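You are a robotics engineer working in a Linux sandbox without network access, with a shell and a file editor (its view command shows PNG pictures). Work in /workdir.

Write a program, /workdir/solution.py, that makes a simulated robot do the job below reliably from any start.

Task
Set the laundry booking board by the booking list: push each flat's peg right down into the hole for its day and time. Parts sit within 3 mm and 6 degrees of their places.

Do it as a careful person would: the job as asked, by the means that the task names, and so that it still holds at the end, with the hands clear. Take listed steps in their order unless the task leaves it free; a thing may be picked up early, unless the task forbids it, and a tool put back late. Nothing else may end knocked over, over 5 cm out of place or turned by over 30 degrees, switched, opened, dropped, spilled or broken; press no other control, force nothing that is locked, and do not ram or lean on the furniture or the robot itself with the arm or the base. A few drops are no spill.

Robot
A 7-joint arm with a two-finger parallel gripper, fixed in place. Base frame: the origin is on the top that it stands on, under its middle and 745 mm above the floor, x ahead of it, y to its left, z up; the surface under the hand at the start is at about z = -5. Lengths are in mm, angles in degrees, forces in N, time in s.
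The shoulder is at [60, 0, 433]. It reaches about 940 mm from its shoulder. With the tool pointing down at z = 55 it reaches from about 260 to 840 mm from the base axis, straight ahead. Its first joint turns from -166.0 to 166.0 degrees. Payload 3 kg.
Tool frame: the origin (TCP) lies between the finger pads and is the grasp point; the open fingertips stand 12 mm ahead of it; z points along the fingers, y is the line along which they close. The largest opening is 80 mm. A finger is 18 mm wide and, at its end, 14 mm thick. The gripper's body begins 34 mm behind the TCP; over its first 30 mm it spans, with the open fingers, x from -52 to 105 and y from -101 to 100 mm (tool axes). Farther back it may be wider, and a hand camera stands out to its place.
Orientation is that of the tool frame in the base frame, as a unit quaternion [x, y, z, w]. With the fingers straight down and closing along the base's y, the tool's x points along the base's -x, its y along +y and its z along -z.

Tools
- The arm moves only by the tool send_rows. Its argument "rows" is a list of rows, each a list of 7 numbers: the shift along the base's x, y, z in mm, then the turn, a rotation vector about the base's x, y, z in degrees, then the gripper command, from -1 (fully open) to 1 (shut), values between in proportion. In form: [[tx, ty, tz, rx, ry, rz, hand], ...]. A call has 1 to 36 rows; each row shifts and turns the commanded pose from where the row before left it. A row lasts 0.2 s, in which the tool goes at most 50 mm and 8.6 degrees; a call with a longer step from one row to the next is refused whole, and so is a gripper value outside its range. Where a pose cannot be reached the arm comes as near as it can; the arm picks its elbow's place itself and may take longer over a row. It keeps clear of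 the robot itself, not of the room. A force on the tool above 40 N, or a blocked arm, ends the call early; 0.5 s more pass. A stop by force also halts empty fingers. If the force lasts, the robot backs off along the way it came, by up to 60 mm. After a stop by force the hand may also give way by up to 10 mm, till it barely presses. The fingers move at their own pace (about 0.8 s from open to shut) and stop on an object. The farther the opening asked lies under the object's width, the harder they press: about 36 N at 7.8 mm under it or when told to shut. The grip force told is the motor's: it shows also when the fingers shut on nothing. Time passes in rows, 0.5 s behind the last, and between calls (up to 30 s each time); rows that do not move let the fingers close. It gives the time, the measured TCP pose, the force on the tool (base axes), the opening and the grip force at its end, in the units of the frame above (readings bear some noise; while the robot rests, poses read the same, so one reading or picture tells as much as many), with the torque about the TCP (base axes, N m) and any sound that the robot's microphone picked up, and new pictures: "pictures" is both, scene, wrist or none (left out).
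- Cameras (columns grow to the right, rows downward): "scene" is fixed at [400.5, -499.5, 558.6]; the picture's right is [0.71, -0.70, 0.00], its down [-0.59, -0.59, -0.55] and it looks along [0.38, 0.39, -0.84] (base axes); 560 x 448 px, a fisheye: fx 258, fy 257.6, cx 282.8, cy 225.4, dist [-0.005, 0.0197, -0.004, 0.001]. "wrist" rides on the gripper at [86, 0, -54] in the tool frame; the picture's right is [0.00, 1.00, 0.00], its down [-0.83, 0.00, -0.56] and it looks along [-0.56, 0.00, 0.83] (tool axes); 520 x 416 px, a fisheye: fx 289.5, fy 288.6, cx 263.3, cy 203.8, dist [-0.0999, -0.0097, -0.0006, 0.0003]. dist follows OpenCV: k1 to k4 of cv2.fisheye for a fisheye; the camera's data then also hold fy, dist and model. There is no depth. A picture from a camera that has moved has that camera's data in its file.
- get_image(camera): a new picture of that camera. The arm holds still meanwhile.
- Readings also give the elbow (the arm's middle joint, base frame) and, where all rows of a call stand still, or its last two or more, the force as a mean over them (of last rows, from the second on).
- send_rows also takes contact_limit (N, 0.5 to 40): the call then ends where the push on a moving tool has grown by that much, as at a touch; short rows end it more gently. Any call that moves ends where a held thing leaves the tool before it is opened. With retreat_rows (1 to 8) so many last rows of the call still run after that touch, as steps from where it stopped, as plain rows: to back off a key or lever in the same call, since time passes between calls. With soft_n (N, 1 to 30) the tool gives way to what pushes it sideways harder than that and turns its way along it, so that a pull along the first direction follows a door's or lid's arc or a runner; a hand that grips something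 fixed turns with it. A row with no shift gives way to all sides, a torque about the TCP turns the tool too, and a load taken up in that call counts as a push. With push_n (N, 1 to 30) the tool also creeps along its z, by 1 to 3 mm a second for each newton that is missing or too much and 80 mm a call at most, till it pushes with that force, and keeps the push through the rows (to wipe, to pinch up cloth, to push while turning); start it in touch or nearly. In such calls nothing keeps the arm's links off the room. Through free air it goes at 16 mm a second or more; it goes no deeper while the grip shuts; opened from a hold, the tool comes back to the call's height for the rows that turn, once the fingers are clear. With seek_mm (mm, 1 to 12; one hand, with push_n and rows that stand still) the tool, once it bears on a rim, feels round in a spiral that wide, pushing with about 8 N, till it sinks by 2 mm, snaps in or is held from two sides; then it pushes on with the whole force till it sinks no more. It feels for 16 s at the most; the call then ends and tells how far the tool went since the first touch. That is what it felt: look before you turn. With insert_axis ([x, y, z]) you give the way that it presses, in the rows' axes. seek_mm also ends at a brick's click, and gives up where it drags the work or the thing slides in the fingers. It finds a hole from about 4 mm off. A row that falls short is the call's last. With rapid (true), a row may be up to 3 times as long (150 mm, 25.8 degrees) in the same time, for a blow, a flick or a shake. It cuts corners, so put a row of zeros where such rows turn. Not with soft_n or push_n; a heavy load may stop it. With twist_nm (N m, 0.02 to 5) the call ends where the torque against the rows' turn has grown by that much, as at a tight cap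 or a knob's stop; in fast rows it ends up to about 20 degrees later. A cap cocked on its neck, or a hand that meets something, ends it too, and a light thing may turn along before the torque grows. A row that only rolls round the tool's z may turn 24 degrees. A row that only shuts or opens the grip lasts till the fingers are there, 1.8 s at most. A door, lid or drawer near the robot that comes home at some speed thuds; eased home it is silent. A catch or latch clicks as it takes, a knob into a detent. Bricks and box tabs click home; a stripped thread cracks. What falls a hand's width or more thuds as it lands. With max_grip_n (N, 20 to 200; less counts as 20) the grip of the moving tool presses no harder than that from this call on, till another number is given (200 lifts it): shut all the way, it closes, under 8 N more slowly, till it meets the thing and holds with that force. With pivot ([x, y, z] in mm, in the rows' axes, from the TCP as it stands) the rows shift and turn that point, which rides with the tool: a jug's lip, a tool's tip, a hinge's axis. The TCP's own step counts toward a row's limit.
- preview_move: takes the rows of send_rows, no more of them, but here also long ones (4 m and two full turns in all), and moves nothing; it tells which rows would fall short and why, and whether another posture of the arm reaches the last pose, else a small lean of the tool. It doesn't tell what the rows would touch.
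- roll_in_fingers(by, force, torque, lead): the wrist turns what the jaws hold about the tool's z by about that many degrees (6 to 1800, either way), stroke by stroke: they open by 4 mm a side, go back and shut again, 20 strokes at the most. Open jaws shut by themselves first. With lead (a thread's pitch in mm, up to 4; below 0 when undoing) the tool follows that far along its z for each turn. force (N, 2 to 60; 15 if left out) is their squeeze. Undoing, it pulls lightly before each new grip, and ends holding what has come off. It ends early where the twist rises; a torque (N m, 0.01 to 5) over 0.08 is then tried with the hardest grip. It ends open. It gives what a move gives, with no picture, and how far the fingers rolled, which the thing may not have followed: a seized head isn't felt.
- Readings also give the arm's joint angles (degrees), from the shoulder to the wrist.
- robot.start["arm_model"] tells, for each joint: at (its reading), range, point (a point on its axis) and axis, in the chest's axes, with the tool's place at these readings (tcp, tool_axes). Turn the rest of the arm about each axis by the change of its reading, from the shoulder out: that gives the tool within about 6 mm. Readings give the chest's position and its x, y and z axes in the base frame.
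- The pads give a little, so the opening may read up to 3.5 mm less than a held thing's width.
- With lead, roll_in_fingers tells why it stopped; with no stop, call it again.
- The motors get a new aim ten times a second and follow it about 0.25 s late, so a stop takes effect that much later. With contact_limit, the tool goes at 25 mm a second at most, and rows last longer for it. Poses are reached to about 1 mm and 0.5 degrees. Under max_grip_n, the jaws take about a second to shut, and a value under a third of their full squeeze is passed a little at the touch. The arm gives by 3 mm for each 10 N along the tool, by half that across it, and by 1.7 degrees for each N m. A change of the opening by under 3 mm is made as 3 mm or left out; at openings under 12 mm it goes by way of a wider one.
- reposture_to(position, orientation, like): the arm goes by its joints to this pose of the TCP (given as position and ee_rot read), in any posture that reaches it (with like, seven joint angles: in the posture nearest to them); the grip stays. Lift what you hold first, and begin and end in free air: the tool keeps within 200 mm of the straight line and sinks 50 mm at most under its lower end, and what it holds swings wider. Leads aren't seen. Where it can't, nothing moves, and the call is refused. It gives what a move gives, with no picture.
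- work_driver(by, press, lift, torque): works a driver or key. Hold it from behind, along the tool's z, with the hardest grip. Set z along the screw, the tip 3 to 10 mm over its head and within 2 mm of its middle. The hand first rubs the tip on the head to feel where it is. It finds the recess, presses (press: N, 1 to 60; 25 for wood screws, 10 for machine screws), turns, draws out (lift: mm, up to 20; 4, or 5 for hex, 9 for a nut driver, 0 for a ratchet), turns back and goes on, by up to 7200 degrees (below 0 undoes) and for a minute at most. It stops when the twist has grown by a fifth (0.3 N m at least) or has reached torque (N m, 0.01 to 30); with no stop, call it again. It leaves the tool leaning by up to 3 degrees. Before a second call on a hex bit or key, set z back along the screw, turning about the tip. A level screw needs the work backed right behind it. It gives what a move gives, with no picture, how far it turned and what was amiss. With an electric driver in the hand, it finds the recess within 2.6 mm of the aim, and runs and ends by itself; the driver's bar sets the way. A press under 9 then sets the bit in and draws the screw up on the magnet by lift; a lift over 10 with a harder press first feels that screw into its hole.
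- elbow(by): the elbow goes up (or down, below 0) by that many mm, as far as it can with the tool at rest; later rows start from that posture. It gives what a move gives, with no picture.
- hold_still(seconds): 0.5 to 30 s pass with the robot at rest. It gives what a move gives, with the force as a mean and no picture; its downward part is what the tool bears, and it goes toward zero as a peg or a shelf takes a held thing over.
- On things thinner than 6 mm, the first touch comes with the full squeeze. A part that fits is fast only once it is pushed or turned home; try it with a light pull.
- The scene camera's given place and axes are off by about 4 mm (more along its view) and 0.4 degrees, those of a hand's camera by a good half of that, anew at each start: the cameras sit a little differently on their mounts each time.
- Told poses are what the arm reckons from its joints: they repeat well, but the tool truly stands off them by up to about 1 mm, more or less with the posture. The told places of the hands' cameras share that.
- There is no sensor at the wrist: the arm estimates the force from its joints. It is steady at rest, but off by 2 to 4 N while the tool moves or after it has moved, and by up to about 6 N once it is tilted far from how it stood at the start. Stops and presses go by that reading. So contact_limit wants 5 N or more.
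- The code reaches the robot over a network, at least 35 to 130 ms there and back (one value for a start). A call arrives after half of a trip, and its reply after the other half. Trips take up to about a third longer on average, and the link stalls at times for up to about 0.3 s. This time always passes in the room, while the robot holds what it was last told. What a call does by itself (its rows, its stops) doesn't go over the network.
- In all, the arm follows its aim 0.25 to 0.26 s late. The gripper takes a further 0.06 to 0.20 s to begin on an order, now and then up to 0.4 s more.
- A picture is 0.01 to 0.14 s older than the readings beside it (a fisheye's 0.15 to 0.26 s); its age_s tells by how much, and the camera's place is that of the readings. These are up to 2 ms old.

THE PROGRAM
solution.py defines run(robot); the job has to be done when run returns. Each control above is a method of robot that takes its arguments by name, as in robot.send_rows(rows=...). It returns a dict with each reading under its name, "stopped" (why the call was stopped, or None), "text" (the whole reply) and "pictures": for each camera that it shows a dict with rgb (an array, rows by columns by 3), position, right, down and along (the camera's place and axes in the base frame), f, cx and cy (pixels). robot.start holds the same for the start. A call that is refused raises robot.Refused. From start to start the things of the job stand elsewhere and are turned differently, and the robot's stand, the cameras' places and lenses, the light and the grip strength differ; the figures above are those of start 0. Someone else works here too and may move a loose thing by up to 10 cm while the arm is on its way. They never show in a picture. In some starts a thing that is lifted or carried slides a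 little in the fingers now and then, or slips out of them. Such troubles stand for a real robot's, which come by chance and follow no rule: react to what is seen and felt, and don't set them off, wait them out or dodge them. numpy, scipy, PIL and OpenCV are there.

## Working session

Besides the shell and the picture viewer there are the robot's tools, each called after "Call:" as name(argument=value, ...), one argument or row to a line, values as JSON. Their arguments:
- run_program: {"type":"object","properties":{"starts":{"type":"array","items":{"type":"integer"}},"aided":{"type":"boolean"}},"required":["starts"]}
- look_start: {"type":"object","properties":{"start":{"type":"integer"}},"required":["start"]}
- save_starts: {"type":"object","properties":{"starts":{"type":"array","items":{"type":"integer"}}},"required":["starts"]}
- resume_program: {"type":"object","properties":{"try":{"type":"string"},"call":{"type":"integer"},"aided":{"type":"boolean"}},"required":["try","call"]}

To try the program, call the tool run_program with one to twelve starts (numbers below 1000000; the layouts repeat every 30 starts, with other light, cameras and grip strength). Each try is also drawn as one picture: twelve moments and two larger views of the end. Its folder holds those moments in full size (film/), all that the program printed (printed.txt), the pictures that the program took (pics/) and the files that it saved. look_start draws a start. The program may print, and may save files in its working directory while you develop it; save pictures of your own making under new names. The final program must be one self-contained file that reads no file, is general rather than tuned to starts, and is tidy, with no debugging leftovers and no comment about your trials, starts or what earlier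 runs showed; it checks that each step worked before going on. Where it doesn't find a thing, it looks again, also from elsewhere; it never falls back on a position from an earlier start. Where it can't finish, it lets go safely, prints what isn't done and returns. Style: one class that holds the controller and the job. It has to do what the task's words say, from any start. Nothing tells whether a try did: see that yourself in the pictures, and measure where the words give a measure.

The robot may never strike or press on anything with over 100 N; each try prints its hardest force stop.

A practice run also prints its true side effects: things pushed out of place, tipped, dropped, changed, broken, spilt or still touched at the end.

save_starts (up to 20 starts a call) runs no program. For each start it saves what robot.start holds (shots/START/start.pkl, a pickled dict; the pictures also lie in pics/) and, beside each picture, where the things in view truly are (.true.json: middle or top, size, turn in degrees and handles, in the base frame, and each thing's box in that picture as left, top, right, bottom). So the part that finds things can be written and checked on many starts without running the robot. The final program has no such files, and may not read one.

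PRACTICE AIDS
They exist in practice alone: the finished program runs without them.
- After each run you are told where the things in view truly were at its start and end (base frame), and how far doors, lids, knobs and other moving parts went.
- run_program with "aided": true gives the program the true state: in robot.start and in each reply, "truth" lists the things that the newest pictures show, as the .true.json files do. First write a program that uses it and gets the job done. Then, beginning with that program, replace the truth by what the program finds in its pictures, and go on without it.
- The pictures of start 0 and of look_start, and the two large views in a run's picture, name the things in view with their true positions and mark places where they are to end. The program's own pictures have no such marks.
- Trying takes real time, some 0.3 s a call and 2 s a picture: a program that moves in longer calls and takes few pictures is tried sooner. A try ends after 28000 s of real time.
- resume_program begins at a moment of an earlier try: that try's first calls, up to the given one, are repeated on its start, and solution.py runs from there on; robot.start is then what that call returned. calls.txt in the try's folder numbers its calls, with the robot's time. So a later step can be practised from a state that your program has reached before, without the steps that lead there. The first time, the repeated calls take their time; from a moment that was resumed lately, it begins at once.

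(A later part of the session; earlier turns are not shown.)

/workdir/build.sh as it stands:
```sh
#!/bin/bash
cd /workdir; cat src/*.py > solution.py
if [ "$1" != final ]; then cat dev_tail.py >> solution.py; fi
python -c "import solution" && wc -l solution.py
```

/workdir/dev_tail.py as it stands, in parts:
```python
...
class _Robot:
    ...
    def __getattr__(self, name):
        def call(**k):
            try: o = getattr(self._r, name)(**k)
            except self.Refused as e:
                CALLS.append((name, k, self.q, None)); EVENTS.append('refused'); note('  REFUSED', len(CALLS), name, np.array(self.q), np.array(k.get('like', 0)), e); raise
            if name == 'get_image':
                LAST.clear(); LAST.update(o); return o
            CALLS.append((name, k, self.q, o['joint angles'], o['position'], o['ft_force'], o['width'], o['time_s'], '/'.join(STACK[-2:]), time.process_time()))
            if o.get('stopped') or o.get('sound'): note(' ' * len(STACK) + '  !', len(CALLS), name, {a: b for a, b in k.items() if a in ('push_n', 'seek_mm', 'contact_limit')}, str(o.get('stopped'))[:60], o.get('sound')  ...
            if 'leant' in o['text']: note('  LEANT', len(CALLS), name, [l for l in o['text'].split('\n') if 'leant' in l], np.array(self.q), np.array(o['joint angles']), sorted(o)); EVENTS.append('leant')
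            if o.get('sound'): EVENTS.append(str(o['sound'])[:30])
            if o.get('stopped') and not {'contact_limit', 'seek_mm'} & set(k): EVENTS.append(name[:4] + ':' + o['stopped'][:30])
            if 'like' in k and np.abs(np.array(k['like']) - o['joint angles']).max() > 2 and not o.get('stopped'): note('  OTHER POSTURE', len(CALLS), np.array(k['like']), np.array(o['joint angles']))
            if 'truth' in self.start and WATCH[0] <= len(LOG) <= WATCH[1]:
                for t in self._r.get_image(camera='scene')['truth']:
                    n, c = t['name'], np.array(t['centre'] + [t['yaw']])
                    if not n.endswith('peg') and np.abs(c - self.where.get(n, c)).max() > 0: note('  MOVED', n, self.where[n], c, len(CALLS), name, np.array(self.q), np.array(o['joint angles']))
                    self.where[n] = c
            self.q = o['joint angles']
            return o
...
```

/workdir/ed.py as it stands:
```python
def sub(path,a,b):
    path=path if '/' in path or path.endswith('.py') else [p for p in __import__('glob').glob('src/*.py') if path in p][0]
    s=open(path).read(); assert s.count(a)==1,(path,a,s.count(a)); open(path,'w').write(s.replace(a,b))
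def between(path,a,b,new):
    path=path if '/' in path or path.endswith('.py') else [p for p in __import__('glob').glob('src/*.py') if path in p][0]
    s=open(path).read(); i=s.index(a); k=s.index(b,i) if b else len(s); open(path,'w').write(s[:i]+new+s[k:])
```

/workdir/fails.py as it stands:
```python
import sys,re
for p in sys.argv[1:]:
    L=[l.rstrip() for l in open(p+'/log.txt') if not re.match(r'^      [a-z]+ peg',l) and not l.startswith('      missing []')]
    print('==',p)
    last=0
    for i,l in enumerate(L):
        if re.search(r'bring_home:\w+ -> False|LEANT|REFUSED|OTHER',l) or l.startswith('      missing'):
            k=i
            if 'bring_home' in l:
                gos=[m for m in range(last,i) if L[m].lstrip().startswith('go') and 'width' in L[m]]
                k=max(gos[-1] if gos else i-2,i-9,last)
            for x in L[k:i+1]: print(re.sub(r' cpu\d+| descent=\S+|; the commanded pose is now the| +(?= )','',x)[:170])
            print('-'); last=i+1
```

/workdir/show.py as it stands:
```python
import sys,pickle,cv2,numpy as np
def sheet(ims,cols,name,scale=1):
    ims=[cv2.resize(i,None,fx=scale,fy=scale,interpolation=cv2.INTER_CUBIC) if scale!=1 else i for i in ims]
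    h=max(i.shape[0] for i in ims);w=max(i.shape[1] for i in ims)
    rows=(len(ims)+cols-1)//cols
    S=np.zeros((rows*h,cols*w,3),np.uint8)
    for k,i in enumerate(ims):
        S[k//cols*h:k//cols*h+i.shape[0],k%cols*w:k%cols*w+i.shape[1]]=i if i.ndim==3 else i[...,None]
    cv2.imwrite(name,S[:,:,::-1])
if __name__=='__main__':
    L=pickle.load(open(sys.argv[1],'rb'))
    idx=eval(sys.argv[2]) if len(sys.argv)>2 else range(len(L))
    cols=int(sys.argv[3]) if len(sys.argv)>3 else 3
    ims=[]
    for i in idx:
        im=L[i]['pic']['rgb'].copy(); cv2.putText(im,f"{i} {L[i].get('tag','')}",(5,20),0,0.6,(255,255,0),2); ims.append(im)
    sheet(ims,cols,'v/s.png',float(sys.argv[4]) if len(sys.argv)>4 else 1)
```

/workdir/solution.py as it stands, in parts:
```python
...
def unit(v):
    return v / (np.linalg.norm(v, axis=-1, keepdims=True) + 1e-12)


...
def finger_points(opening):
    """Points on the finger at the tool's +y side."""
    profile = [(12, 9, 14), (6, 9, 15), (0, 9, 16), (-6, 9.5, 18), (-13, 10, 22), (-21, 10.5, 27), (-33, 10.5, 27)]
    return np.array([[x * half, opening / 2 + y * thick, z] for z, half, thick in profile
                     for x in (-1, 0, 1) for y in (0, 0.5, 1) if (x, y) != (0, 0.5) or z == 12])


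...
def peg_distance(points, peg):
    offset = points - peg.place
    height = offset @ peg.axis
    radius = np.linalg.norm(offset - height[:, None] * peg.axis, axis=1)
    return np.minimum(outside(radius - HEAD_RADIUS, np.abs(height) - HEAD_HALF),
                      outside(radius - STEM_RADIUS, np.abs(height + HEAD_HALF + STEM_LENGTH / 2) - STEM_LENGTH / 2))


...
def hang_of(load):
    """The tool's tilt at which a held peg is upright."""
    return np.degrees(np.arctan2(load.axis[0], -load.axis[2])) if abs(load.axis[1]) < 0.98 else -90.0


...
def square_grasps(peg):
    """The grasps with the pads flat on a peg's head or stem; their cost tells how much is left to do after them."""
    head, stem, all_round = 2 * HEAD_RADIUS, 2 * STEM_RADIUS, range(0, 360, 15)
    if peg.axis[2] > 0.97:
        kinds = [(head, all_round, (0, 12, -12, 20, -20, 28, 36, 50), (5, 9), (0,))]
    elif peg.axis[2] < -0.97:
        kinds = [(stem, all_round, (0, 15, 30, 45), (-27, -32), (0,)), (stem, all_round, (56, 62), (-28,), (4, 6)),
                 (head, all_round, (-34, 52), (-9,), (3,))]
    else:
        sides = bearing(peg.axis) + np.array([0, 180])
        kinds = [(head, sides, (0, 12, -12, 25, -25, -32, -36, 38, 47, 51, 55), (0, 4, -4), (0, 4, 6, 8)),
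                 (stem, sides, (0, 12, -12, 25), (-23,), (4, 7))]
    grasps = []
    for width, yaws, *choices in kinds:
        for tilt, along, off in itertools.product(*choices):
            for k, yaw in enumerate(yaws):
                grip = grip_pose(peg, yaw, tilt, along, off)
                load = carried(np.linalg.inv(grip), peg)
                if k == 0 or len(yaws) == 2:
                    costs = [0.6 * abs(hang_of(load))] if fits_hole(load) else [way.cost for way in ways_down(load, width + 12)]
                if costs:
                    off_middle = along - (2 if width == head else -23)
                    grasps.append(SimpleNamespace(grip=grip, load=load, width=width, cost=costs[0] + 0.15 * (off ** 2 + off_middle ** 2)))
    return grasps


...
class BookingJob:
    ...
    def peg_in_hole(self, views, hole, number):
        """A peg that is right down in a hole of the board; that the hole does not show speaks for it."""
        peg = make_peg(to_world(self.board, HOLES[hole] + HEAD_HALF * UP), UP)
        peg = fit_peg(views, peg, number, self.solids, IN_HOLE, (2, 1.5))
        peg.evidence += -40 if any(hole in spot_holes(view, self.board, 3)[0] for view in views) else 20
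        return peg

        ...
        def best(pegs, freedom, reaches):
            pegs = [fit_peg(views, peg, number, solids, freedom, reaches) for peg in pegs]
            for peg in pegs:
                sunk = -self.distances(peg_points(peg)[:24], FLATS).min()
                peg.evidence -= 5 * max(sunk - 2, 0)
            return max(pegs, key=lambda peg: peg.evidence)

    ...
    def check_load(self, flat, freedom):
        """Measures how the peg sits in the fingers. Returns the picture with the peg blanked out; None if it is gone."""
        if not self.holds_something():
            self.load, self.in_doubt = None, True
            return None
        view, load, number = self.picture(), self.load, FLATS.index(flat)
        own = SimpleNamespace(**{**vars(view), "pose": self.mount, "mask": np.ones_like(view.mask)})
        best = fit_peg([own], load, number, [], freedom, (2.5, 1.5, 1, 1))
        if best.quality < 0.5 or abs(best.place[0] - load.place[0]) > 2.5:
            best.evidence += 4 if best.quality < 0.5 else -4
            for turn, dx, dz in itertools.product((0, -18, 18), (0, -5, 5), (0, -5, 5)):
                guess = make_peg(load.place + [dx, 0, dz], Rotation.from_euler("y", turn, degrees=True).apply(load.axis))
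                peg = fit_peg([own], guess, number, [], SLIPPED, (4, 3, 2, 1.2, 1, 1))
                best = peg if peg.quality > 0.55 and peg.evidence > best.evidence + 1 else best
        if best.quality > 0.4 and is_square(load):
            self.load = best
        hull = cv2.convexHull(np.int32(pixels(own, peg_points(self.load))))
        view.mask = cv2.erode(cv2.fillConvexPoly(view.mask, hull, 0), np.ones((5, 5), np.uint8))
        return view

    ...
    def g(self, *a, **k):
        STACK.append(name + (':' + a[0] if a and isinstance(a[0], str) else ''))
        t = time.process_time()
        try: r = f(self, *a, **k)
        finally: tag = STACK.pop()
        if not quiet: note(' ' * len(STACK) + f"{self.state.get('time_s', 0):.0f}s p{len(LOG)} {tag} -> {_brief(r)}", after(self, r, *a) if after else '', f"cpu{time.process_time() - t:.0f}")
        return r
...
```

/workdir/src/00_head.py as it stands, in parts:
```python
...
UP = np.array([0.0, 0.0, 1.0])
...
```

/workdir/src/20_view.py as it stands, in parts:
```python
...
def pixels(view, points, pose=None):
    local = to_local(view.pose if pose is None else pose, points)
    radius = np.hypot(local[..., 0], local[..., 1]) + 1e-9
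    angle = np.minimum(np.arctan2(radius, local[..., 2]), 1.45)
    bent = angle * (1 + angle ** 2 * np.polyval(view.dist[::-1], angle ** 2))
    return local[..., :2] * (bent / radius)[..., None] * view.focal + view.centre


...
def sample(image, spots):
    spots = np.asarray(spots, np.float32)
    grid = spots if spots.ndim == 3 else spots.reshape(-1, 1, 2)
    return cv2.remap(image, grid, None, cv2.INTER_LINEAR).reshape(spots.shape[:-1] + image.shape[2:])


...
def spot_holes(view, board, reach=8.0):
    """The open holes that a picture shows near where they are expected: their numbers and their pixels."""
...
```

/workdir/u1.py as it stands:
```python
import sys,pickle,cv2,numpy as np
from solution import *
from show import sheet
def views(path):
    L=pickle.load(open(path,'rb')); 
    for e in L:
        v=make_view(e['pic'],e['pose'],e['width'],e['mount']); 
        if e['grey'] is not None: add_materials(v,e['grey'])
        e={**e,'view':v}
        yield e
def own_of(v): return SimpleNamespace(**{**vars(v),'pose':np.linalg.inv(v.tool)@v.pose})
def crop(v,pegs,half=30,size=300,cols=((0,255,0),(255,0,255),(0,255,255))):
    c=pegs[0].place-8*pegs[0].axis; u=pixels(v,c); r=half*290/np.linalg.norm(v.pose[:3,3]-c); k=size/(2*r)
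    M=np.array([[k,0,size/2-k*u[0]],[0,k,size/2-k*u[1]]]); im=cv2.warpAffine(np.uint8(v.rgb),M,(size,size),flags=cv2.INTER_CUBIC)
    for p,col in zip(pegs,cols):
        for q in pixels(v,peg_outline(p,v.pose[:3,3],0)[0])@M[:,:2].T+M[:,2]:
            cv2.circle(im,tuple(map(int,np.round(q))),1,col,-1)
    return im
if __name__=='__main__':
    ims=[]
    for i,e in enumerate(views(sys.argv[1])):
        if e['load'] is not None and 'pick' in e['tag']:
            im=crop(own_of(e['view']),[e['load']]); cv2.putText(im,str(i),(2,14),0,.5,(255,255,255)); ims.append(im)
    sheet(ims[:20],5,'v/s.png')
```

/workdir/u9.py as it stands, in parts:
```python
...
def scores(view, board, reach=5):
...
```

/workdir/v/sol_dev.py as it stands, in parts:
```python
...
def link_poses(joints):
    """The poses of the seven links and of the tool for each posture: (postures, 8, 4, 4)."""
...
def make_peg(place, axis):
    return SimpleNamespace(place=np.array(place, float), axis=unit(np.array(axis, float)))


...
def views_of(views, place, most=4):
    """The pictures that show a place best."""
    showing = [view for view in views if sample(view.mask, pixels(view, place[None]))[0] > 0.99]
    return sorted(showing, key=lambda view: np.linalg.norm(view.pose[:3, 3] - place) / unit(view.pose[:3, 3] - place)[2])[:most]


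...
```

```bash
cd /workdir && python - <<'E'
from ed import *
sub('dev_tail.py',"""np.abs(np.array(k['like']) - o['joint angles']).max() > 2 and""","""np.linalg.norm(np.diff(link_poses(np.array([k['like'], o['joint angles']]))[:, 3, :3, 3], axis=0)) > 45 and""")
sub('fails.py',"""and not l.startswith('      missing []')]""","""and not l.startswith('      missing []') and 'OTHER' not in l]""")
E
grep -h "^      brown" runs/023_start64/log.txt; grep -h "confirm:brown" runs/023_start64/log.txt | head -4;  grep -h "^      orange" runs/023_start85/log.txt | head -2; grep -h "^      black" runs/023_start76/log.txt; grep -v OTHER runs/023_start76/log.txt | grep -B8 "bring_home:white -> False" | cut -c1-150; python - <<'E'
import pickle,numpy as np
np.set_printoptions(precision=1,suppress=True,linewidth=200)
for c in pickle.load(open('runs/023_start63/calls.pkl','rb')):
    if 354<c[7]<364: print(c[0],c[7],np.array(c[4]),np.array(c[5]),c[6])
E
python - <<'E'
import pickle,cv2
from show import sheet
ims=[]
for r,I in (('63',[48,49]),('64',[66]),('85',[18]),('76',[106,107])):
    L=pickle.load(open(f'runs/023_start{r}/log.pkl','rb'))
    for i in I:
        im=L[i]['pic']['rgb'].copy(); cv2.putText(im,f"{r} {i} {L[i]['tag']}",(5,20),0,0.6,(255,255,0),2); ims.append(im)
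sheet(ims,3,'v/s.png')
E
```

```text
      brown peg[184.1 465.   10.5][   0    0 -100] q0.79 e50 l513 board[-239.4  128.    10. ]
      brown peg[ 37.1 508.8  13.5][-20 -98   0] q0.87 e78 l455 board[-388.5  163.9   13. ]
      brown peg[448.7 355.1  42.5][  0   0 100] q0.91 e88 l380 board[30.7 32.4 42. ]
  422s p62 confirm:brown -> True peg[183.4 464.6  10.5][   0    0 -100] q0.96 e74 l132 cpu0
  435s p63 confirm:brown -> True peg[183.  464.1  10.5][   0    0 -100] q0.91 e62 l121 cpu0
   461s p66 confirm:brown -> True peg[ 36.1 496.6  13.5][ -10 -100    0] q0.54 e18 l122 cpu0
  471s p67 confirm:brown -> False None cpu0
      orange peg[255.4 354.8  26.8][  0   0 100] q0.78 e53 l411 board[270.2 108.1  32. ]
      orange peg[159.  384.7   4.8][   0    0 -100] q0.80 e44 l444 board[359.5 155.2  10. ]
      black peg[228.8 -48.   32. ][  0   0 100] q0.78 e58 l460 board[-352.1  -81.1   32. ]
      black peg[229.2 -47.8  32. ][  0   0 100] q0.74 e62 l483 board[-352.3  -80.8   32. ]
      black peg[229.1 -48.5  32. ][  0   0 100] q0.74 e61 l473 board[-351.7  -80.9   32. ]
      black peg[ 342.1 -475.4   42. ][   0    0 -100] q0.65 e32 l521 board[75.3 32.  42. ]
      black peg[ 342.  -476.4   42. ][  0   0 100] q0.72 e64 l285 board[76.3 32.  42. ]
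  go 2 {width=26.0 cost=130.2 gap=1.4 opening=32.0 descent=55.0 tilt=20} hang 20
  188s p28 confirm:white -> True peg[ 370.7 -773.7   32. ][  0   0 100] q0.81 e66 l112 cpu0
  p29 load [-3.1 -0.   8.5] 20.0 -> [-3.   0.2  8.5] 20.0 q0.58 w25.0
 195s p29 pick:white -> True  cpu1
  p30 load [-3.   0.2  8.5] 20.0 -> [-3.   0.1  8.5] 20.0 q0.58 w25.0
  go 36 {yaw=280.0 lean=0.0 cost=14.7 descent=40.0 tilt=20} 
  p31 load [-3.   0.1  8.5] 20.0 -> [-3.   0.1  8.5] 20.0 q0.52 w25.0
   210s p32 confirm:white -> True peg[ 101.  -520.4   32. ][  0   0 100] q0.80 e64 l112 cpu0
210s p32 bring_home:white -> False  cpu2
send_rows 355.0 [557.2  13.7  70. ] [-0.3  1.9  0.5] 30.1
send_rows 356.1 [557.2  13.2  64.4] [0.  1.8 0.5] 30.1
send_rows 359.1 [557.   14.4  14.6] [0.6 1.1 1.2] 30.1
send_rows 360.1 [557.1  14.4  14.6] [0.8 1.2 1.3] 24.5
send_rows 361.6 [557.   14.4  14.6] [0.8 1.2 1.2] 30.5
send_rows 363.2 [556.8  14.3  70.1] [ 0.8  0.6 -0.5] 30.5
```

View /workdir/v/s.png

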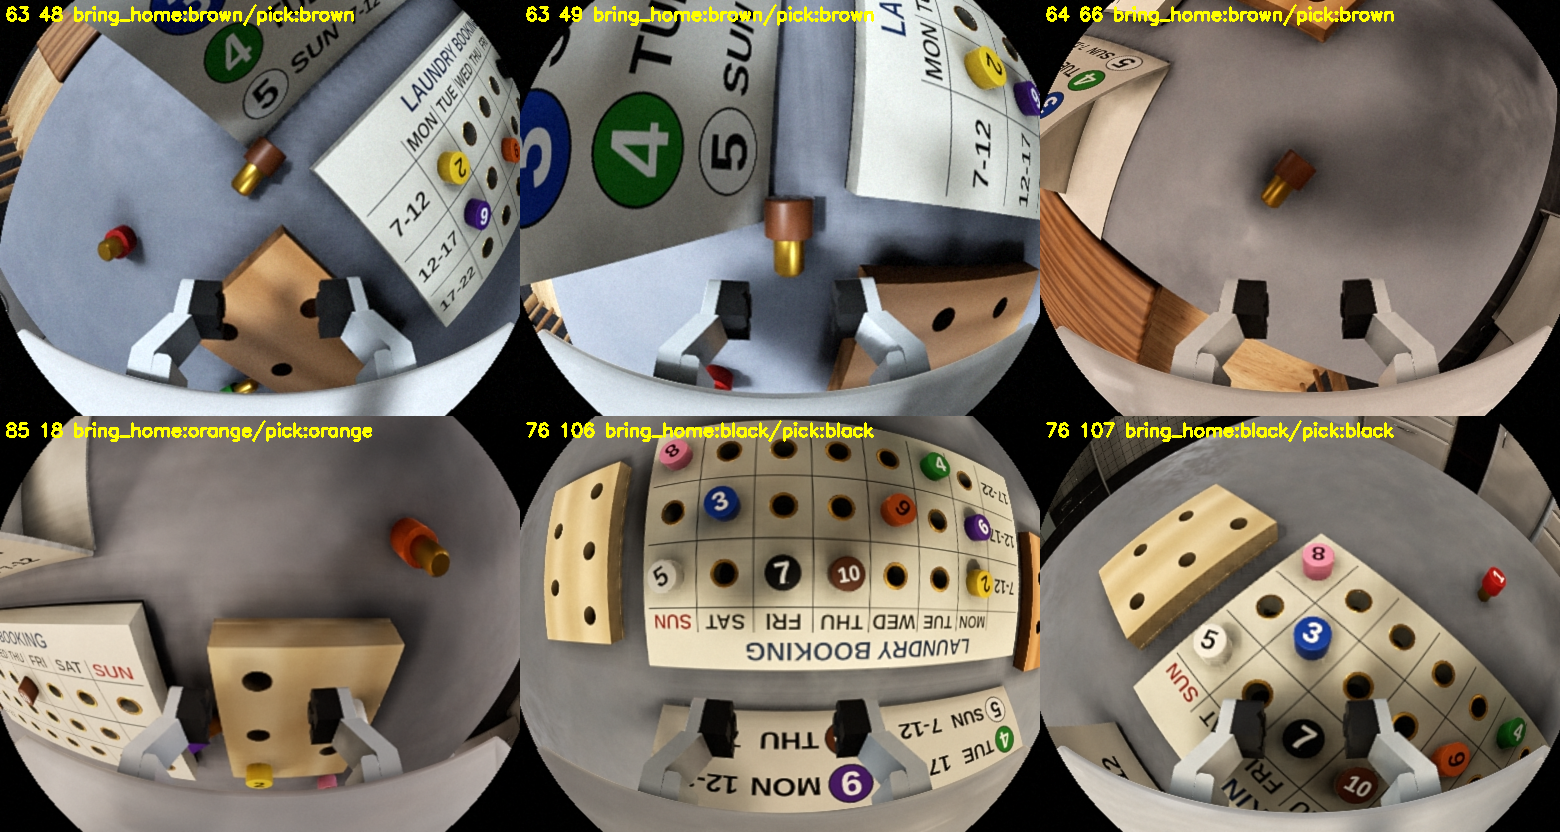

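```bash
cd /workdir && grep -v OTHER runs/023_start64/log.txt | grep -A6 "435s p63" | cut -c1-150; python - <<'E'
from u9 import *
V=list(views('runs/023_start76/log.pkl'))
for i in range(97,107):
    e=V[i]; s,_=scores(e['view'],e['board'],3); print(i,e['tag'],np.array(s.get(12,0)), 12 in spot_holes(e['view'],e['board'],3)[0])
del V
V=list(views('runs/023_start85/log.pkl'))[:19]
p=make_peg([255.4,354.8,26.8],UP); vs=views_of([e['view'] for e in V[6:14]],p.place)
ims=[crop(v,[p],40,250) for v in vs]
V=list(views('runs/023_start64/log.pkl'))[62:67]
ims+=[crop(own_of(e['view']),[V[3]['load'],V[1]['load']],30,250) for e in V[1:3]]
sheet(ims,6,'v/s.png')
E
```

```text
  435s p63 confirm:brown -> True peg[183.  464.1  10.5][   0    0 -100] q0.91 e62 l121 cpu0
  p64 load [-22.6   0.   22.6] -135.0 -> [-23.8  -0.1  22.6] -135.0 q0.58 w15.5
 442s p64 pick:brown -> True  cpu1
  go 32 {yaw=80.0 lean=100.0 cost=25.2 descent=40.0 tilt=-35} 
  p65 load [-23.8  -0.1  22.6] -135.0 -> [-35.5   0.3  25.7] -127.9 q0.63 w15.5
   461s p66 confirm:brown -> True peg[ 36.1 496.6  13.5][ -10 -100    0] q0.54 e18 l122 cpu0
  471s p67 confirm:brown -> False None cpu0
97 survey [0.35 0.11 0.77 2.71 2.16] False
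98 survey [0.33 0.08 0.71 3.   0.  ] False
99 survey [0.46 0.2  0.91 2.46 2.48] True
100 survey [ 0.35  0.19  0.83 -3.   -3.  ] False
101 survey [ 0.36  0.12  0.78 -3.    0.  ] False
102 survey 0 False
103 survey 0 False
104 survey [ 0.16  0.09  0.98 -3.   -3.  ] False
105 survey/find_list 0 False
106 bring_home:black/pick:black [ 0.19  0.1   1.   -3.    3.  ] FalseTraceback (most recent call last):
  File "<stdin>", line 10, in <module>
  File "/workdir/u1.py", line 13, in crop
    c=pegs[0].place-8*pegs[0].axis; u=pixels(v,c); r=half*290/np.linalg.norm(v.pose[:3,3]-c); k=size/(2*r)
      ^^^^^^^^^^^^^
AttributeError: 'NoneType' object has no attribute 'place'
```

View /workdir/v/s.png

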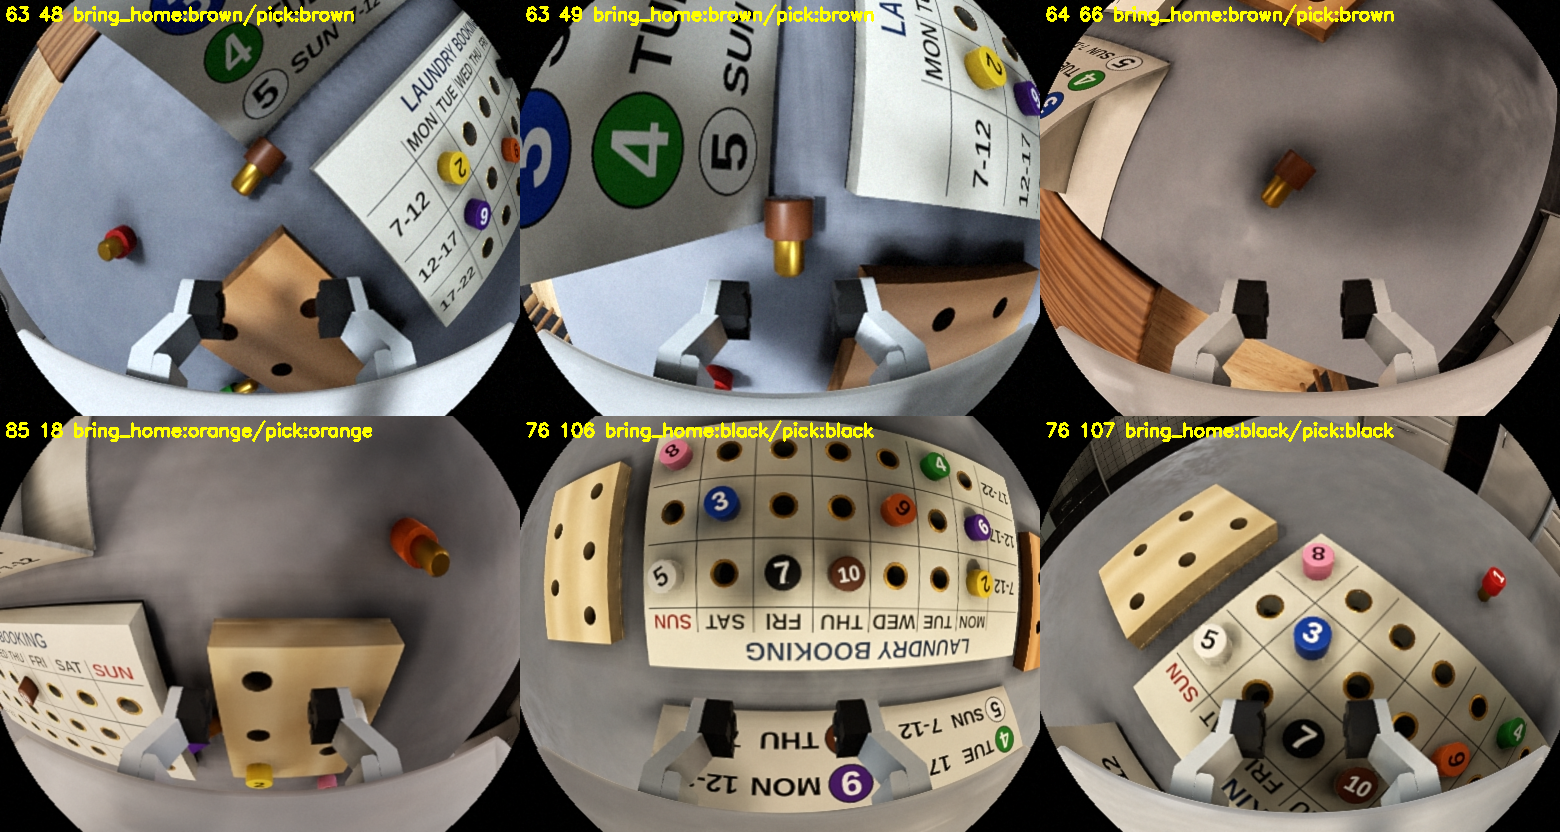

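```bash
cd /workdir && python - <<'E'
from u9 import *
import itertools
V=list(itertools.islice(views('runs/023_start85/log.pkl'),19))
p=make_peg([255.4,354.8,26.8],UP); vs=[e['view'] for e in V[6:14] if sample(e['view'].mask,pixels(e['view'],p.place[None]))[0]>.9]
ims=[crop(v,[p],40,250) for v in vs+[V[18]['view']]]
sheet(ims,6,'v/s.png')
E
```

```text
(no output)
```

View /workdir/v/s.png

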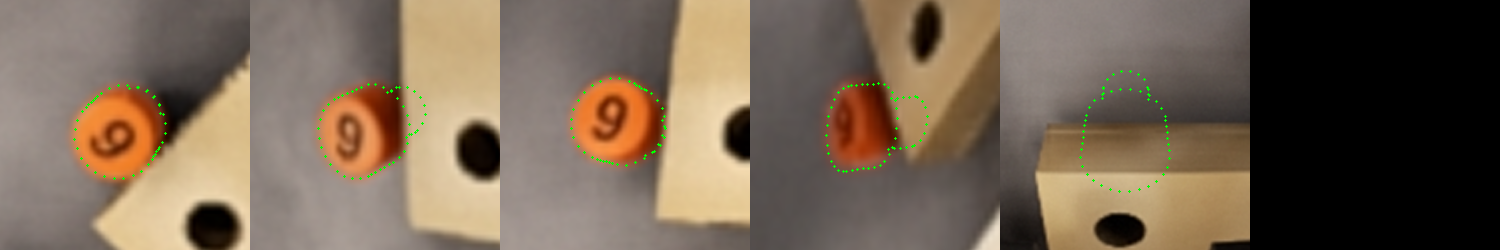

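```bash
cd /workdir && python - <<'E'
from ed import *
sub('50_see','''        if best.quality < 0.5 or abs(best.place[0] - load.place[0]) > 2.5:''','''        end_on = abs(unit(load.place - self.mount[:3, 3]) @ load.axis) > 0.9
        if not end_on and (best.quality < 0.5 or abs(best.place[0] - load.place[0]) > 2.5):''')
sub('50_see','''        peg.evidence += -40 if any(hole in spot_holes(view, self.board, 3)[0] for view in views) else 20''',
'''        shown = sum(hole in spot_holes(view, self.board, 3)[0] for view in views)
        peg.evidence += -40 if shown > 0.4 * len(views) else 20''')
sub('28_grasps','''(stem, sides, (0, 12, -12, 25), (-23,), (4, 7))]''','''(stem, sides, (0, 12, -12, 25), (-23, -28), (4, 7))]''')
sub('28_grasps','''                if costs:
''','''                if costs and peg_distance(finger_points(width + 5), load).min() > 1.5:
''')
E
./build.sh; python - <<'E'
from solution import *
from collections import Counter
for ax,z in ((UP,32),(-UP,10),([1,0,0],13)):
    G=square_grasps(make_peg([0,0,z],ax))
    print(sorted(Counter((g.width,round(hang_of(g.load)),round(float(g.load.place@g.load.axis))) for g in G if g.width==16)), len(G))
E
```

```text
1769 solution.py
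[] 384
[(16.0, -165, 27), (16.0, -165, 32), (16.0, -150, 27), (16.0, -150, 32), (16.0, -135, 27), (16.0, -135, 32), (16.0, -124, 28), (16.0, -118, 28), (16.0, 180, 27), (16.0, 180, 32)] 336
[(16.0, -102, 23), (16.0, -102, 28), (16.0, -90, 23), (16.0, -90, 28), (16.0, -78, 23), (16.0, -78, 28), (16.0, -65, 23), (16.0, -65, 28), (16.0, 78, 23), (16.0, 78, 28), (16.0, 90, 23), (16.0, 90, 28), (16.0, 102, 23), (16.0, 102, 28), (16.0, 115, 28)] 259
```

```bash
cd /workdir && ls && ls src && wc -l src/*.py && cat build.sh && ls runs | tail -5
```

```text
base.py
build.sh
cam.py
dev_collect.py
dev_tail.py
e1.py
e2.py
e3.py
ed.py
fails.py
kin.py
lab.py
lab2.py
lab3.py
lab4.py
lib.py
m1.py
m2.py
m3.py
m4.py
m5.py
pics
probe.py
runs
sheet.py
shots
show.py
solution.py
src
start0
t1.py
t10.py
t11.py
t12.py
t13.py
t14.py
t15.py
t2.py
t3.py
t4.py
t5.py
t6.py
t7.py
t8.py
t9.py
tr.py
u1.py
u10.py
u11.py
u2.py
u3.py
u4.py
u5.py
u6.py
u7.py
u8.py
u9.py
v
00_head.py
10_geom.py
20_view.py
22_list.py
24_things.py
26_pegs.py
28_grasps.py
30_class.py
40_motion.py
50_see.py
60_job.py
   78 src/00_head.py
  196 src/10_geom.py
  172 src/20_view.py
   91 src/22_list.py
  165 src/24_things.py
  111 src/26_pegs.py
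   90 src/28_grasps.py
   19 src/30_class.py
  257 src/40_motion.py
  221 src/50_see.py
  281 src/60_job.py
 1681 total
#!/bin/bash
cd /workdir; cat src/*.py > solution.py
if [ "$1" != final ]; then cat dev_tail.py >> solution.py; fi
python -c "import solution" && wc -l solution.py
023_start64
023_start70
023_start76
023_start81
023_start85
```

```bash
cd /workdir && cat src/00_head.py
```

```text
"""Sets the laundry booking board by the booking list.

The hand camera finds the board, the list, the peg blocks and the pegs, and the list is read by
matching its words with the board's headings. A peg that lies or stands on its head is turned
upright over free table, a quarter turn at a time; an upright one is pushed into its hole.
Lengths are in mm, angles in degrees, forces in N. A pose is a 4 x 4 matrix in the base frame.
"""
import itertools
from types import SimpleNamespace

import cv2
import numpy as np
from scipy.optimize import least_squares, linear_sum_assignment
from scipy.spatial.transform import Rotation

UP = np.array([0.0, 0.0, 1.0])

# The arm: modified Denavit-Hartenberg rows (a, d, alpha), the last one leading to the tool.
LINKS = [(0, 333, 0), (0, 0, -90), (0, 316, 90), (82.5, 0, 90), (-82.5, 384, -90), (0, 0, 90), (88, 0, 90), (0, 207, 0)]
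ARM_FOOT = np.array([60.0, 0.0, 100.0])
SHOULDER = np.array([60.0, 0.0, 433.0])
JOINT_SIGN = np.array([1, 1, 1, -1, 1, -1, 1.0])
JOINT_ZERO = np.array([0, 0, 0, 0, 0, 180, 45.0])
JOINT_RANGE = np.array([[-164, 164], [-99, 99], [-164, 164], [6, 174], [-164, 164], [-33, 179], [-209, 119.0]])
# Balls that wrap the links: link, centre in the link's frame, radius. The wrist's come last.
ARM_BALLS = np.array([
    (2, 0, 0, -100, 62), (2, 80, 60, 0, 58), (2, 80, 10, 0, 58), (3, 0, 0, 60, 58), (3, -80, 95, 0, 62),
    (4, 0, 0, -220, 60), (4, 0, 50, -180, 50), (4, 0, 80, -140, 36), (4, 0, 85, -100, 36), (4, 0, 90, -55, 38),
    (4, 0, 75, 0, 58), (5, 0, 0, 0, 58), (5, 85, 30, 0, 58), (5, 85, -10, 0, 56), (6, 0, 0, 75, 50),
    (6, 42, 42, 85, 36)], float)
WRIST_BALLS = 6
CAMERA_AT = np.array([86.0, 0.0, -54.0])
CAMERA_RAY = np.array([-0.42, 0.0, 0.9075])  # the middle of the part of the picture that the hand leaves free
CAMERA_DOWN_TILT = 25.0                      # the tool's tilt at which that ray points straight down
ARM_MARGIN, WAY_MARGIN = 8.0, 12.0            # the room kept by the links, and by the hand on its way

# The things. Board and block frames lie on the table under their middles; y runs up the board's print.
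BOARD_SIZE = np.array([390.0, 220.0, 32.0])
BLOCK_SIZE = np.array([120.0, 186.0, 30.0])
DAYS = ("MON", "TUE", "WED", "THU", "FRI", "SAT", "SUN")
TIMES = ("7-12", "12-17", "17-22")
HOLE_X = -108.0 + 46.0 * np.arange(len(DAYS))
HOLE_Y = 32.0 - 54.0 * np.arange(len(TIMES))
HOLES = np.array([[x, y, BOARD_SIZE[2]] for x in HOLE_X for y in HOLE_Y])
LIST_SIZE = np.array([420.0, 193.0, 265.0])
LIST_LEAN = 30.0
LIST_FOOT = -100.0
DISCS = np.array([[x, 231.0 - 48 * row, 0] for x in (-172.3, 28.9) for row in range(5)])  # on the list's face, by flat
DISC_RADIUS = 20.5
# A peg's place is the middle of its head; its axis points from the stem to the head.
HEAD_RADIUS, HEAD_HALF = 13.0, 10.0
STEM_RADIUS, STEM_LENGTH = 8.0, 22.0
# Colours beside the grey table's: hue, its drift with the light, saturation and log lightness with their spreads.
# The heads of the flats' pegs come first, in the order of the list.
COLOURS = {
    "red": (33, 1, 1.1, 0.25, -0.3, 0.55), "yellow": (77, 8, 0.85, 0.15, 0.0, 0.42),
    "blue": (-104, -4, 0.8, 0.24, -0.4, 0.55), "green": (144, 5, 0.72, 0.18, -0.3, 0.6),
    "white": (78, 10, 0.07, 0.05, 0.5, 0.35), "orange": (52, 9, 0.97, 0.21, 0.0, 0.43),
    "black": (55, 7, 0.12, 0.16, -1.6, 0.6), "pink": (19, -10, 0.4, 0.1, 0.1, 0.4),
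    "purple": (-55, -10, 0.55, 0.18, -0.5, 0.55), "brown": (50, 7, 0.72, 0.14, -0.7, 0.6),
    "brass": (68, 10, 0.9, 0.14, -0.45, 0.52), "table": (0, 0, 0.0, 0.025, -0.1, 0.42),
    "dark wood": (62, 8, 0.52, 0.09, 0.15, 0.35), "pale wood": (71, 10, 0.29, 0.07, 0.25, 0.35)}
FLATS = tuple(COLOURS)[:10]
BRASS, TABLE, WOOD, ANY_HEAD, VIVID, STROKES = range(10, 16)  # the maps that follow the flats' in a view
DARK_DIGITS = ("yellow", "white", "orange", "pink")
# How far a fit may shift a peg along x, y, z and turn it about them.
STANDING, LYING, LOOSE, IN_HOLE = (5, 5, 0, 0, 0, 0), (5, 5, 0, 0, 0, 15), (5, 5, 4, 12, 12, 12), (0.4, 0.4, 0, 0, 0, 0)
GRASPED, CARRIED, SLIPPED = (1, 1, 0.2, 0, 0, 0), (0.2, 1, 1, 0, 0, 0), (3, 1, 3, 0, 6, 0)  # in the tool's frame

JOINT_LEG = 24.0                              # the most that a joint turns in one call
HOVER = 55.0                                  # how far above a grasp or a release the hand stops to look
MOST_FAILURES = 8                             # for one peg, before it is given up
TOUCH, PUSH = 8.0, 10.0                       # the force that ends a descent, and the one that seats a peg
MAP_X, MAP_Y = np.arange(-840, 840, 6.0), np.arange(-720, 660, 6.0)  # the map of the table, about the board
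SURVEY = [(-380, 120), (-380, -100), (-230, 0), (0, -230), (230, 0), (380, -100), (380, 120)]
FAR_SURVEY = [(400, 290), (480, -280), (200, -340), (-200, -340), (-480, -280), (-400, 290)]
```

Call:
run_program(
  starts=[91,101,108,112,116,117],
)

```text
start 91: the program ran to its end; ended at 1048 s after 691 calls; force stops 0; side effects: none; picture: runs/024_start91/film.png
truly, at the start (base frame, mm): booking board middle [523.0, 240.0, 11.0], turned 135.0 degrees; red booking peg middle [698.0, -20.0, 24.0], turned 130.0 degrees; yellow booking peg middle [430.0, 481.0, 16.0], turned 89.0 degrees; blue booking peg middle [732.0, 92.0, 24.0], turned 130.0 degrees; green booking peg middle [748.0, 22.0, 24.0], turned 130.0 degrees; white booking peg middle [254.0, 452.0, 24.0], turned 140.0 degrees; orange booking peg middle [228.0, 348.0, 8.0], turned -46.0 degrees; black booking peg middle [830.0, 25.0, 16.0], turned 41.0 degrees; pink booking peg middle [297.0, 502.0, 24.0], turned 140.0 degrees; purple booking peg middle [356.0, 387.0, 8.0], turned 43.0 degrees; brown booking peg middle [604.0, -12.0, 8.0], turned -39.0 degrees; booking list middle [344.0, 77.0, 128.0], turned 138.0 degrees; brown peg block middle [727.0, 47.0, 10.0], turned 130.0 degrees
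truly, at the end (base frame, mm): booking board middle [523.0, 240.0, 11.0], turned 135.0 degrees; red booking peg middle [555.0, 315.0, 26.0], turned 180.0 degrees; yellow booking peg middle [577.0, 142.0, 26.0], turned 39.0 degrees; blue booking peg middle [453.0, 343.0, 26.0], turned 170.0 degrees; green booking peg middle [621.0, 251.0, 26.0], turned 165.0 degrees; white booking peg middle [382.0, 336.0, 26.0], turned 140.0 degrees; orange booking peg middle [550.0, 245.0, 26.0], turned -100.0 degrees; black booking peg middle [446.0, 272.0, 26.0], turned 56.0 degrees; pink booking peg middle [458.0, 413.0, 26.0], turned 120.0 degrees; purple booking peg middle [616.0, 179.0, 26.0], turned 176.0 degrees; brown booking peg middle [479.0, 240.0, 26.0], turned -82.0 degrees; booking list middle [344.0, 77.0, 128.0], turned 138.0 degrees; beige peg block middle [300.0, 456.0, 10.0], turned 140.0 degrees; brown peg block middle [727.0, 46.0, 10.0], turned 130.0 degrees
The board is set by the list.
cpu 300.818542419 pictures 160 failures {'orange': 2, 'purple': 3} surveys 7 events {'send:stopped in row 4: the held thi': 3, 'repo:the held thing left the tool; ': 2}

start 101: the program ran to its end; ended at 658 s after 454 calls; force stops 0; side effects: none; picture: runs/024_start101/film.png
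truly, at the start (base frame, mm): booking board middle [523.0, 216.0, 11.0], turned 136.0 degrees; red booking peg middle [718.0, -58.0, 24.0], turned 140.0 degrees; yellow booking peg middle [421.0, 594.0, 16.0], turned -177.0 degrees; blue booking peg middle [731.0, 58.0, 24.0], turned 140.0 degrees; green booking peg middle [759.0, -9.0, 24.0], turned 140.0 degrees; white booking peg middle [250.0, 527.0, 8.0], turned -133.0 degrees; orange booking peg middle [288.0, 384.0, 24.0], turned 135.0 degrees; black booking peg middle [891.0, -26.0, 16.0], turned -48.0 degrees; pink booking peg middle [316.0, 571.0, 16.0], turned -177.0 degrees; purple booking peg middle [374.0, 383.0, 8.0], turned -133.0 degrees; brown booking peg middle [689.0, 7.0, 24.0], turned 140.0 degrees; beige peg block middle [311.0, 453.0, 10.0], turned 135.0 degrees
truly, at the end (base frame, mm): booking board middle [523.0, 216.0, 11.0], turned 136.0 degrees; red booking peg middle [554.0, 291.0, 26.0], turned 175.0 degrees; yellow booking peg middle [579.0, 117.0, 26.0], turned 33.0 degrees; blue booking peg middle [451.0, 316.0, 26.0], turned 180.0 degrees; green booking peg middle [621.0, 227.0, 26.0], turned 165.0 degrees; white booking peg middle [380.0, 309.0, 26.0], turned 6.0 degrees; orange booking peg middle [550.0, 220.0, 26.0], turned 100.0 degrees; black booking peg middle [446.0, 245.0, 26.0], turned 144.0 degrees; pink booking peg middle [455.0, 387.0, 26.0], turned 139.0 degrees; purple booking peg middle [617.0, 157.0, 26.0], turned 110.0 degrees; brown booking peg middle [480.0, 213.0, 26.0], turned 165.0 degrees; booking list middle [311.0, 93.0, 128.0], turned 135.0 degrees; beige peg block middle [311.0, 453.0, 10.0], turned 135.0 degrees
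The board is set by the list.
cpu 114.525367901 pictures 97 failures {} surveys 2 events {}

start 108: the program ran to its end; ended at 783 s after 544 calls; force stops 0; side effects: none; picture: runs/024_start108/film.png
truly, at the start (base frame, mm): booking board middle [488.0, 276.0, 11.0], turned 135.0 degrees; red booking peg middle [707.0, -74.0, 8.0], turned 33.0 degrees; yellow booking peg middle [292.0, 543.0, 24.0], turned 162.0 degrees; blue booking peg middle [689.0, 160.0, 8.0], turned -101.0 degrees; green booking peg middle [734.0, 34.0, 24.0], turned 128.0 degrees; white booking peg middle [201.0, 469.0, 24.0], turned 162.0 degrees; orange booking peg middle [252.0, 419.0, 24.0], turned 162.0 degrees; black booking peg middle [846.0, 101.0, 8.0], turned 136.0 degrees; pink booking peg middle [221.0, 532.0, 24.0], turned 162.0 degrees; purple booking peg middle [338.0, 462.0, 8.0], turned -108.0 degrees; brown booking peg middle [598.0, 78.0, 8.0], turned 55.0 degrees; booking list middle [333.0, 85.0, 128.0], turned 138.0 degrees; brown peg block middle [714.0, 60.0, 10.0], turned 128.0 degrees
truly, at the end (base frame, mm): booking board middle [488.0, 276.0, 11.0], turned 135.0 degrees; red booking peg middle [520.0, 351.0, 26.0], turned -68.0 degrees; yellow booking peg middle [542.0, 177.0, 26.0], turned 112.0 degrees; blue booking peg middle [417.0, 378.0, 26.0], turned 156.0 degrees; green booking peg middle [585.0, 286.0, 26.0], turned 153.0 degrees; white booking peg middle [346.0, 372.0, 26.0], turned 132.0 degrees; orange booking peg middle [515.0, 279.0, 26.0], turned 132.0 degrees; black booking peg middle [412.0, 307.0, 26.0], turned -73.0 degrees; pink booking peg middle [423.0, 448.0, 26.0], turned 118.0 degrees; purple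 booking peg middle [580.0, 215.0, 26.0], turned 147.0 degrees; brown booking peg middle [444.0, 274.0, 26.0], turned 12.0 degrees; booking list middle [333.0, 85.0, 128.0], turned 138.0 degrees; brown peg block middle [714.0, 60.0, 10.0], turned 128.0 degrees; beige peg block middle [242.0, 491.0, 10.0], turned 162.0 degrees
The board is set by the list.
cpu 143.756103946 pictures 121 failures {'orange': 1} surveys 3 events {}

start 112: the program ran to its end; ended at 431 s after 292 calls; force stops 0; side effects: none; picture: runs/024_start112/film.png
truly, at the start (base frame, mm): booking board middle [380.0, -77.0, 16.0], turned -131.0 degrees; red booking peg middle [645.0, 103.0, 29.0], turned -138.0 degrees; yellow booking peg middle [125.0, -221.0, 29.0], turned -135.0 degrees; blue booking peg middle [503.0, 215.0, 21.0], turned 127.0 degrees; green booking peg middle [601.0, 152.0, 29.0], turned -138.0 degrees; orange booking peg middle [273.0, -319.0, 21.0], turned 73.0 degrees; black booking peg middle [558.0, 200.0, 29.0], turned -138.0 degrees; purple booking peg middle [220.0, -258.0, 21.0], turned -168.0 degrees; brown booking peg middle [576.0, 84.0, 29.0], turned -138.0 degrees; brown peg block middle [577.0, 130.0, 15.0], turned -138.0 degrees
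truly, at the end (base frame, mm): booking board middle [380.0, -77.0, 16.0], turned -131.0 degrees; red booking peg middle [304.0, -49.0, 31.0], turned 102.0 degrees; yellow booking peg middle [475.0, -17.0, 31.0], turned 70.0 degrees; blue booking peg middle [283.0, -154.0, 31.0], turned -19.0 degrees; green booking peg middle [365.0, 20.0, 31.0], turned -152.0 degrees; white booking peg middle [294.0, -225.0, 31.0], turned -9.0 degrees; orange booking peg middle [375.0, -50.0, 31.0], turned 108.0 degrees; black booking peg middle [354.0, -155.0, 31.0], turned 140.0 degrees; pink booking peg middle [213.0, -152.0, 31.0], turned -140.0 degrees; purple booking peg middle [436.0, 19.0, 31.0], turned -82.0 degrees; brown booking peg middle [385.0, -120.0, 31.0], turned -153.0 degrees; booking list middle [551.0, -248.0, 133.0], turned -135.0 degrees
The board is set by the list.
cpu 120.991738242 pictures 68 failures {} surveys 2 events {}

start 116: the program ran to its end; ended at 510 s after 332 calls; force stops 0; side effects: none; picture: runs/024_start116/film.png
truly, at the start (base frame, mm): booking board middle [331.0, 195.0, 16.0], turned -92.0 degrees; red booking peg middle [399.0, 507.0, 29.0], turned -97.0 degrees; yellow booking peg middle [245.0, -68.0, 29.0], turned -90.0 degrees; blue booking peg middle [293.0, 456.0, 29.0], turned -97.0 degrees; green booking peg middle [334.0, 515.0, 29.0], turned -97.0 degrees; white booking peg middle [343.0, -132.0, 29.0], turned -90.0 degrees; orange booking peg middle [442.0, -75.0, 13.0], turned 115.0 degrees; black booking peg middle [195.0, 472.0, 21.0], turned -156.0 degrees; pink booking peg middle [277.0, -132.0, 29.0], turned -90.0 degrees; purple booking peg middle [310.0, -68.0, 29.0], turned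 -90.0 degrees; brown booking peg middle [358.0, 447.0, 29.0], turned -97.0 degrees; brown peg block middle [330.0, 483.0, 15.0], turned -97.0 degrees
truly, at the end (base frame, mm): booking board middle [331.0, 195.0, 16.0], turned -92.0 degrees; red booking peg middle [254.0, 167.0, 31.0], turned 17.0 degrees; yellow booking peg middle [366.0, 303.0, 31.0], turned 105.0 degrees; blue booking peg middle [305.0, 74.0, 31.0], turned 128.0 degrees; green booking peg middle [257.0, 260.0, 31.0], turned -92.0 degrees; white booking peg middle [358.0, 26.0, 31.0], turned -61.0 degrees; orange booking peg middle [309.0, 212.0, 31.0], turned -67.0 degrees; black booking peg middle [360.0, 118.0, 31.0], turned 139.0 degrees; pink booking peg middle [250.0, 29.0, 31.0], turned -11.0 degrees; purple booking peg middle [312.0, 304.0, 31.0], turned 50.0 degrees; brown booking peg middle [361.0, 165.0, 31.0], turned -133.0 degrees; booking list middle [564.0, 166.0, 133.0], turned -89.0 degrees; beige peg block middle [310.0, -100.0, 15.0], turned -90.0 degrees; brown peg block middle [330.0, 483.0, 15.0], turned -97.0 degrees
The board is set by the list.
cpu 107.977093061 pictures 72 failures {} surveys 2 events {}

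start 117: the program ran to its end; ended at 649 s after 466 calls; force stops 0; side effects: none; picture: runs/024_start117/film.png
truly, at the start (base frame, mm): booking board middle [471.0, 188.0, 11.0], turned 133.0 degrees; red booking peg middle [616.0, -113.0, 8.0], turned 136.0 degrees; yellow booking peg middle [437.0, 504.0, 16.0], turned 39.0 degrees; blue booking peg middle [685.0, 87.0, 8.0], turned 11.0 degrees; green booking peg middle [729.0, -35.0, 24.0], turned 138.0 degrees; white booking peg middle [230.0, 417.0, 24.0], turned 135.0 degrees; orange booking peg middle [252.0, 349.0, 24.0], turned 135.0 degrees; black booking peg middle [871.0, 69.0, 16.0], turned -57.0 degrees; pink booking peg middle [310.0, 534.0, 16.0], turned 19.0 degrees; purple booking peg middle [298.0, 395.0, 24.0], turned 135.0 degrees; brown booking peg middle [659.0, -17.0, 24.0], turned 138.0 degrees; booking list middle [308.0, 25.0, 128.0], turned 135.0 degrees; brown peg block middle [705.0, -14.0, 10.0], turned 138.0 degrees
truly, at the end (base frame, mm): booking board middle [471.0, 188.0, 11.0], turned 133.0 degrees; red booking peg middle [506.0, 261.0, 26.0], turned 53.0 degrees; yellow booking peg middle [522.0, 88.0, 26.0], turned 34.0 degrees; blue booking peg middle [403.0, 293.0, 26.0], turned 37.0 degrees; green booking peg middle [569.0, 195.0, 26.0], turned 163.0 degrees; white booking peg middle [332.0, 288.0, 26.0], turned 85.0 degrees; orange booking peg middle [498.0, 191.0, 26.0], turned 100.0 degrees; black booking peg middle [396.0, 221.0, 26.0], turned 10.0 degrees; pink booking peg middle [412.0, 363.0, 26.0], turned -1.0 degrees; purple booking peg middle [561.0, 124.0, 26.0], turned 85.0 degrees; brown booking peg middle [426.0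, 188.0, 26.0], turned 133.0 degrees; booking list middle [308.0, 25.0, 128.0], turned 135.0 degrees; beige peg block middle [275.0, 417.0, 10.0], turned 135.0 degrees
The board is set by the list.
cpu 119.731591934 pictures 103 failures {} surveys 2 events {}
```

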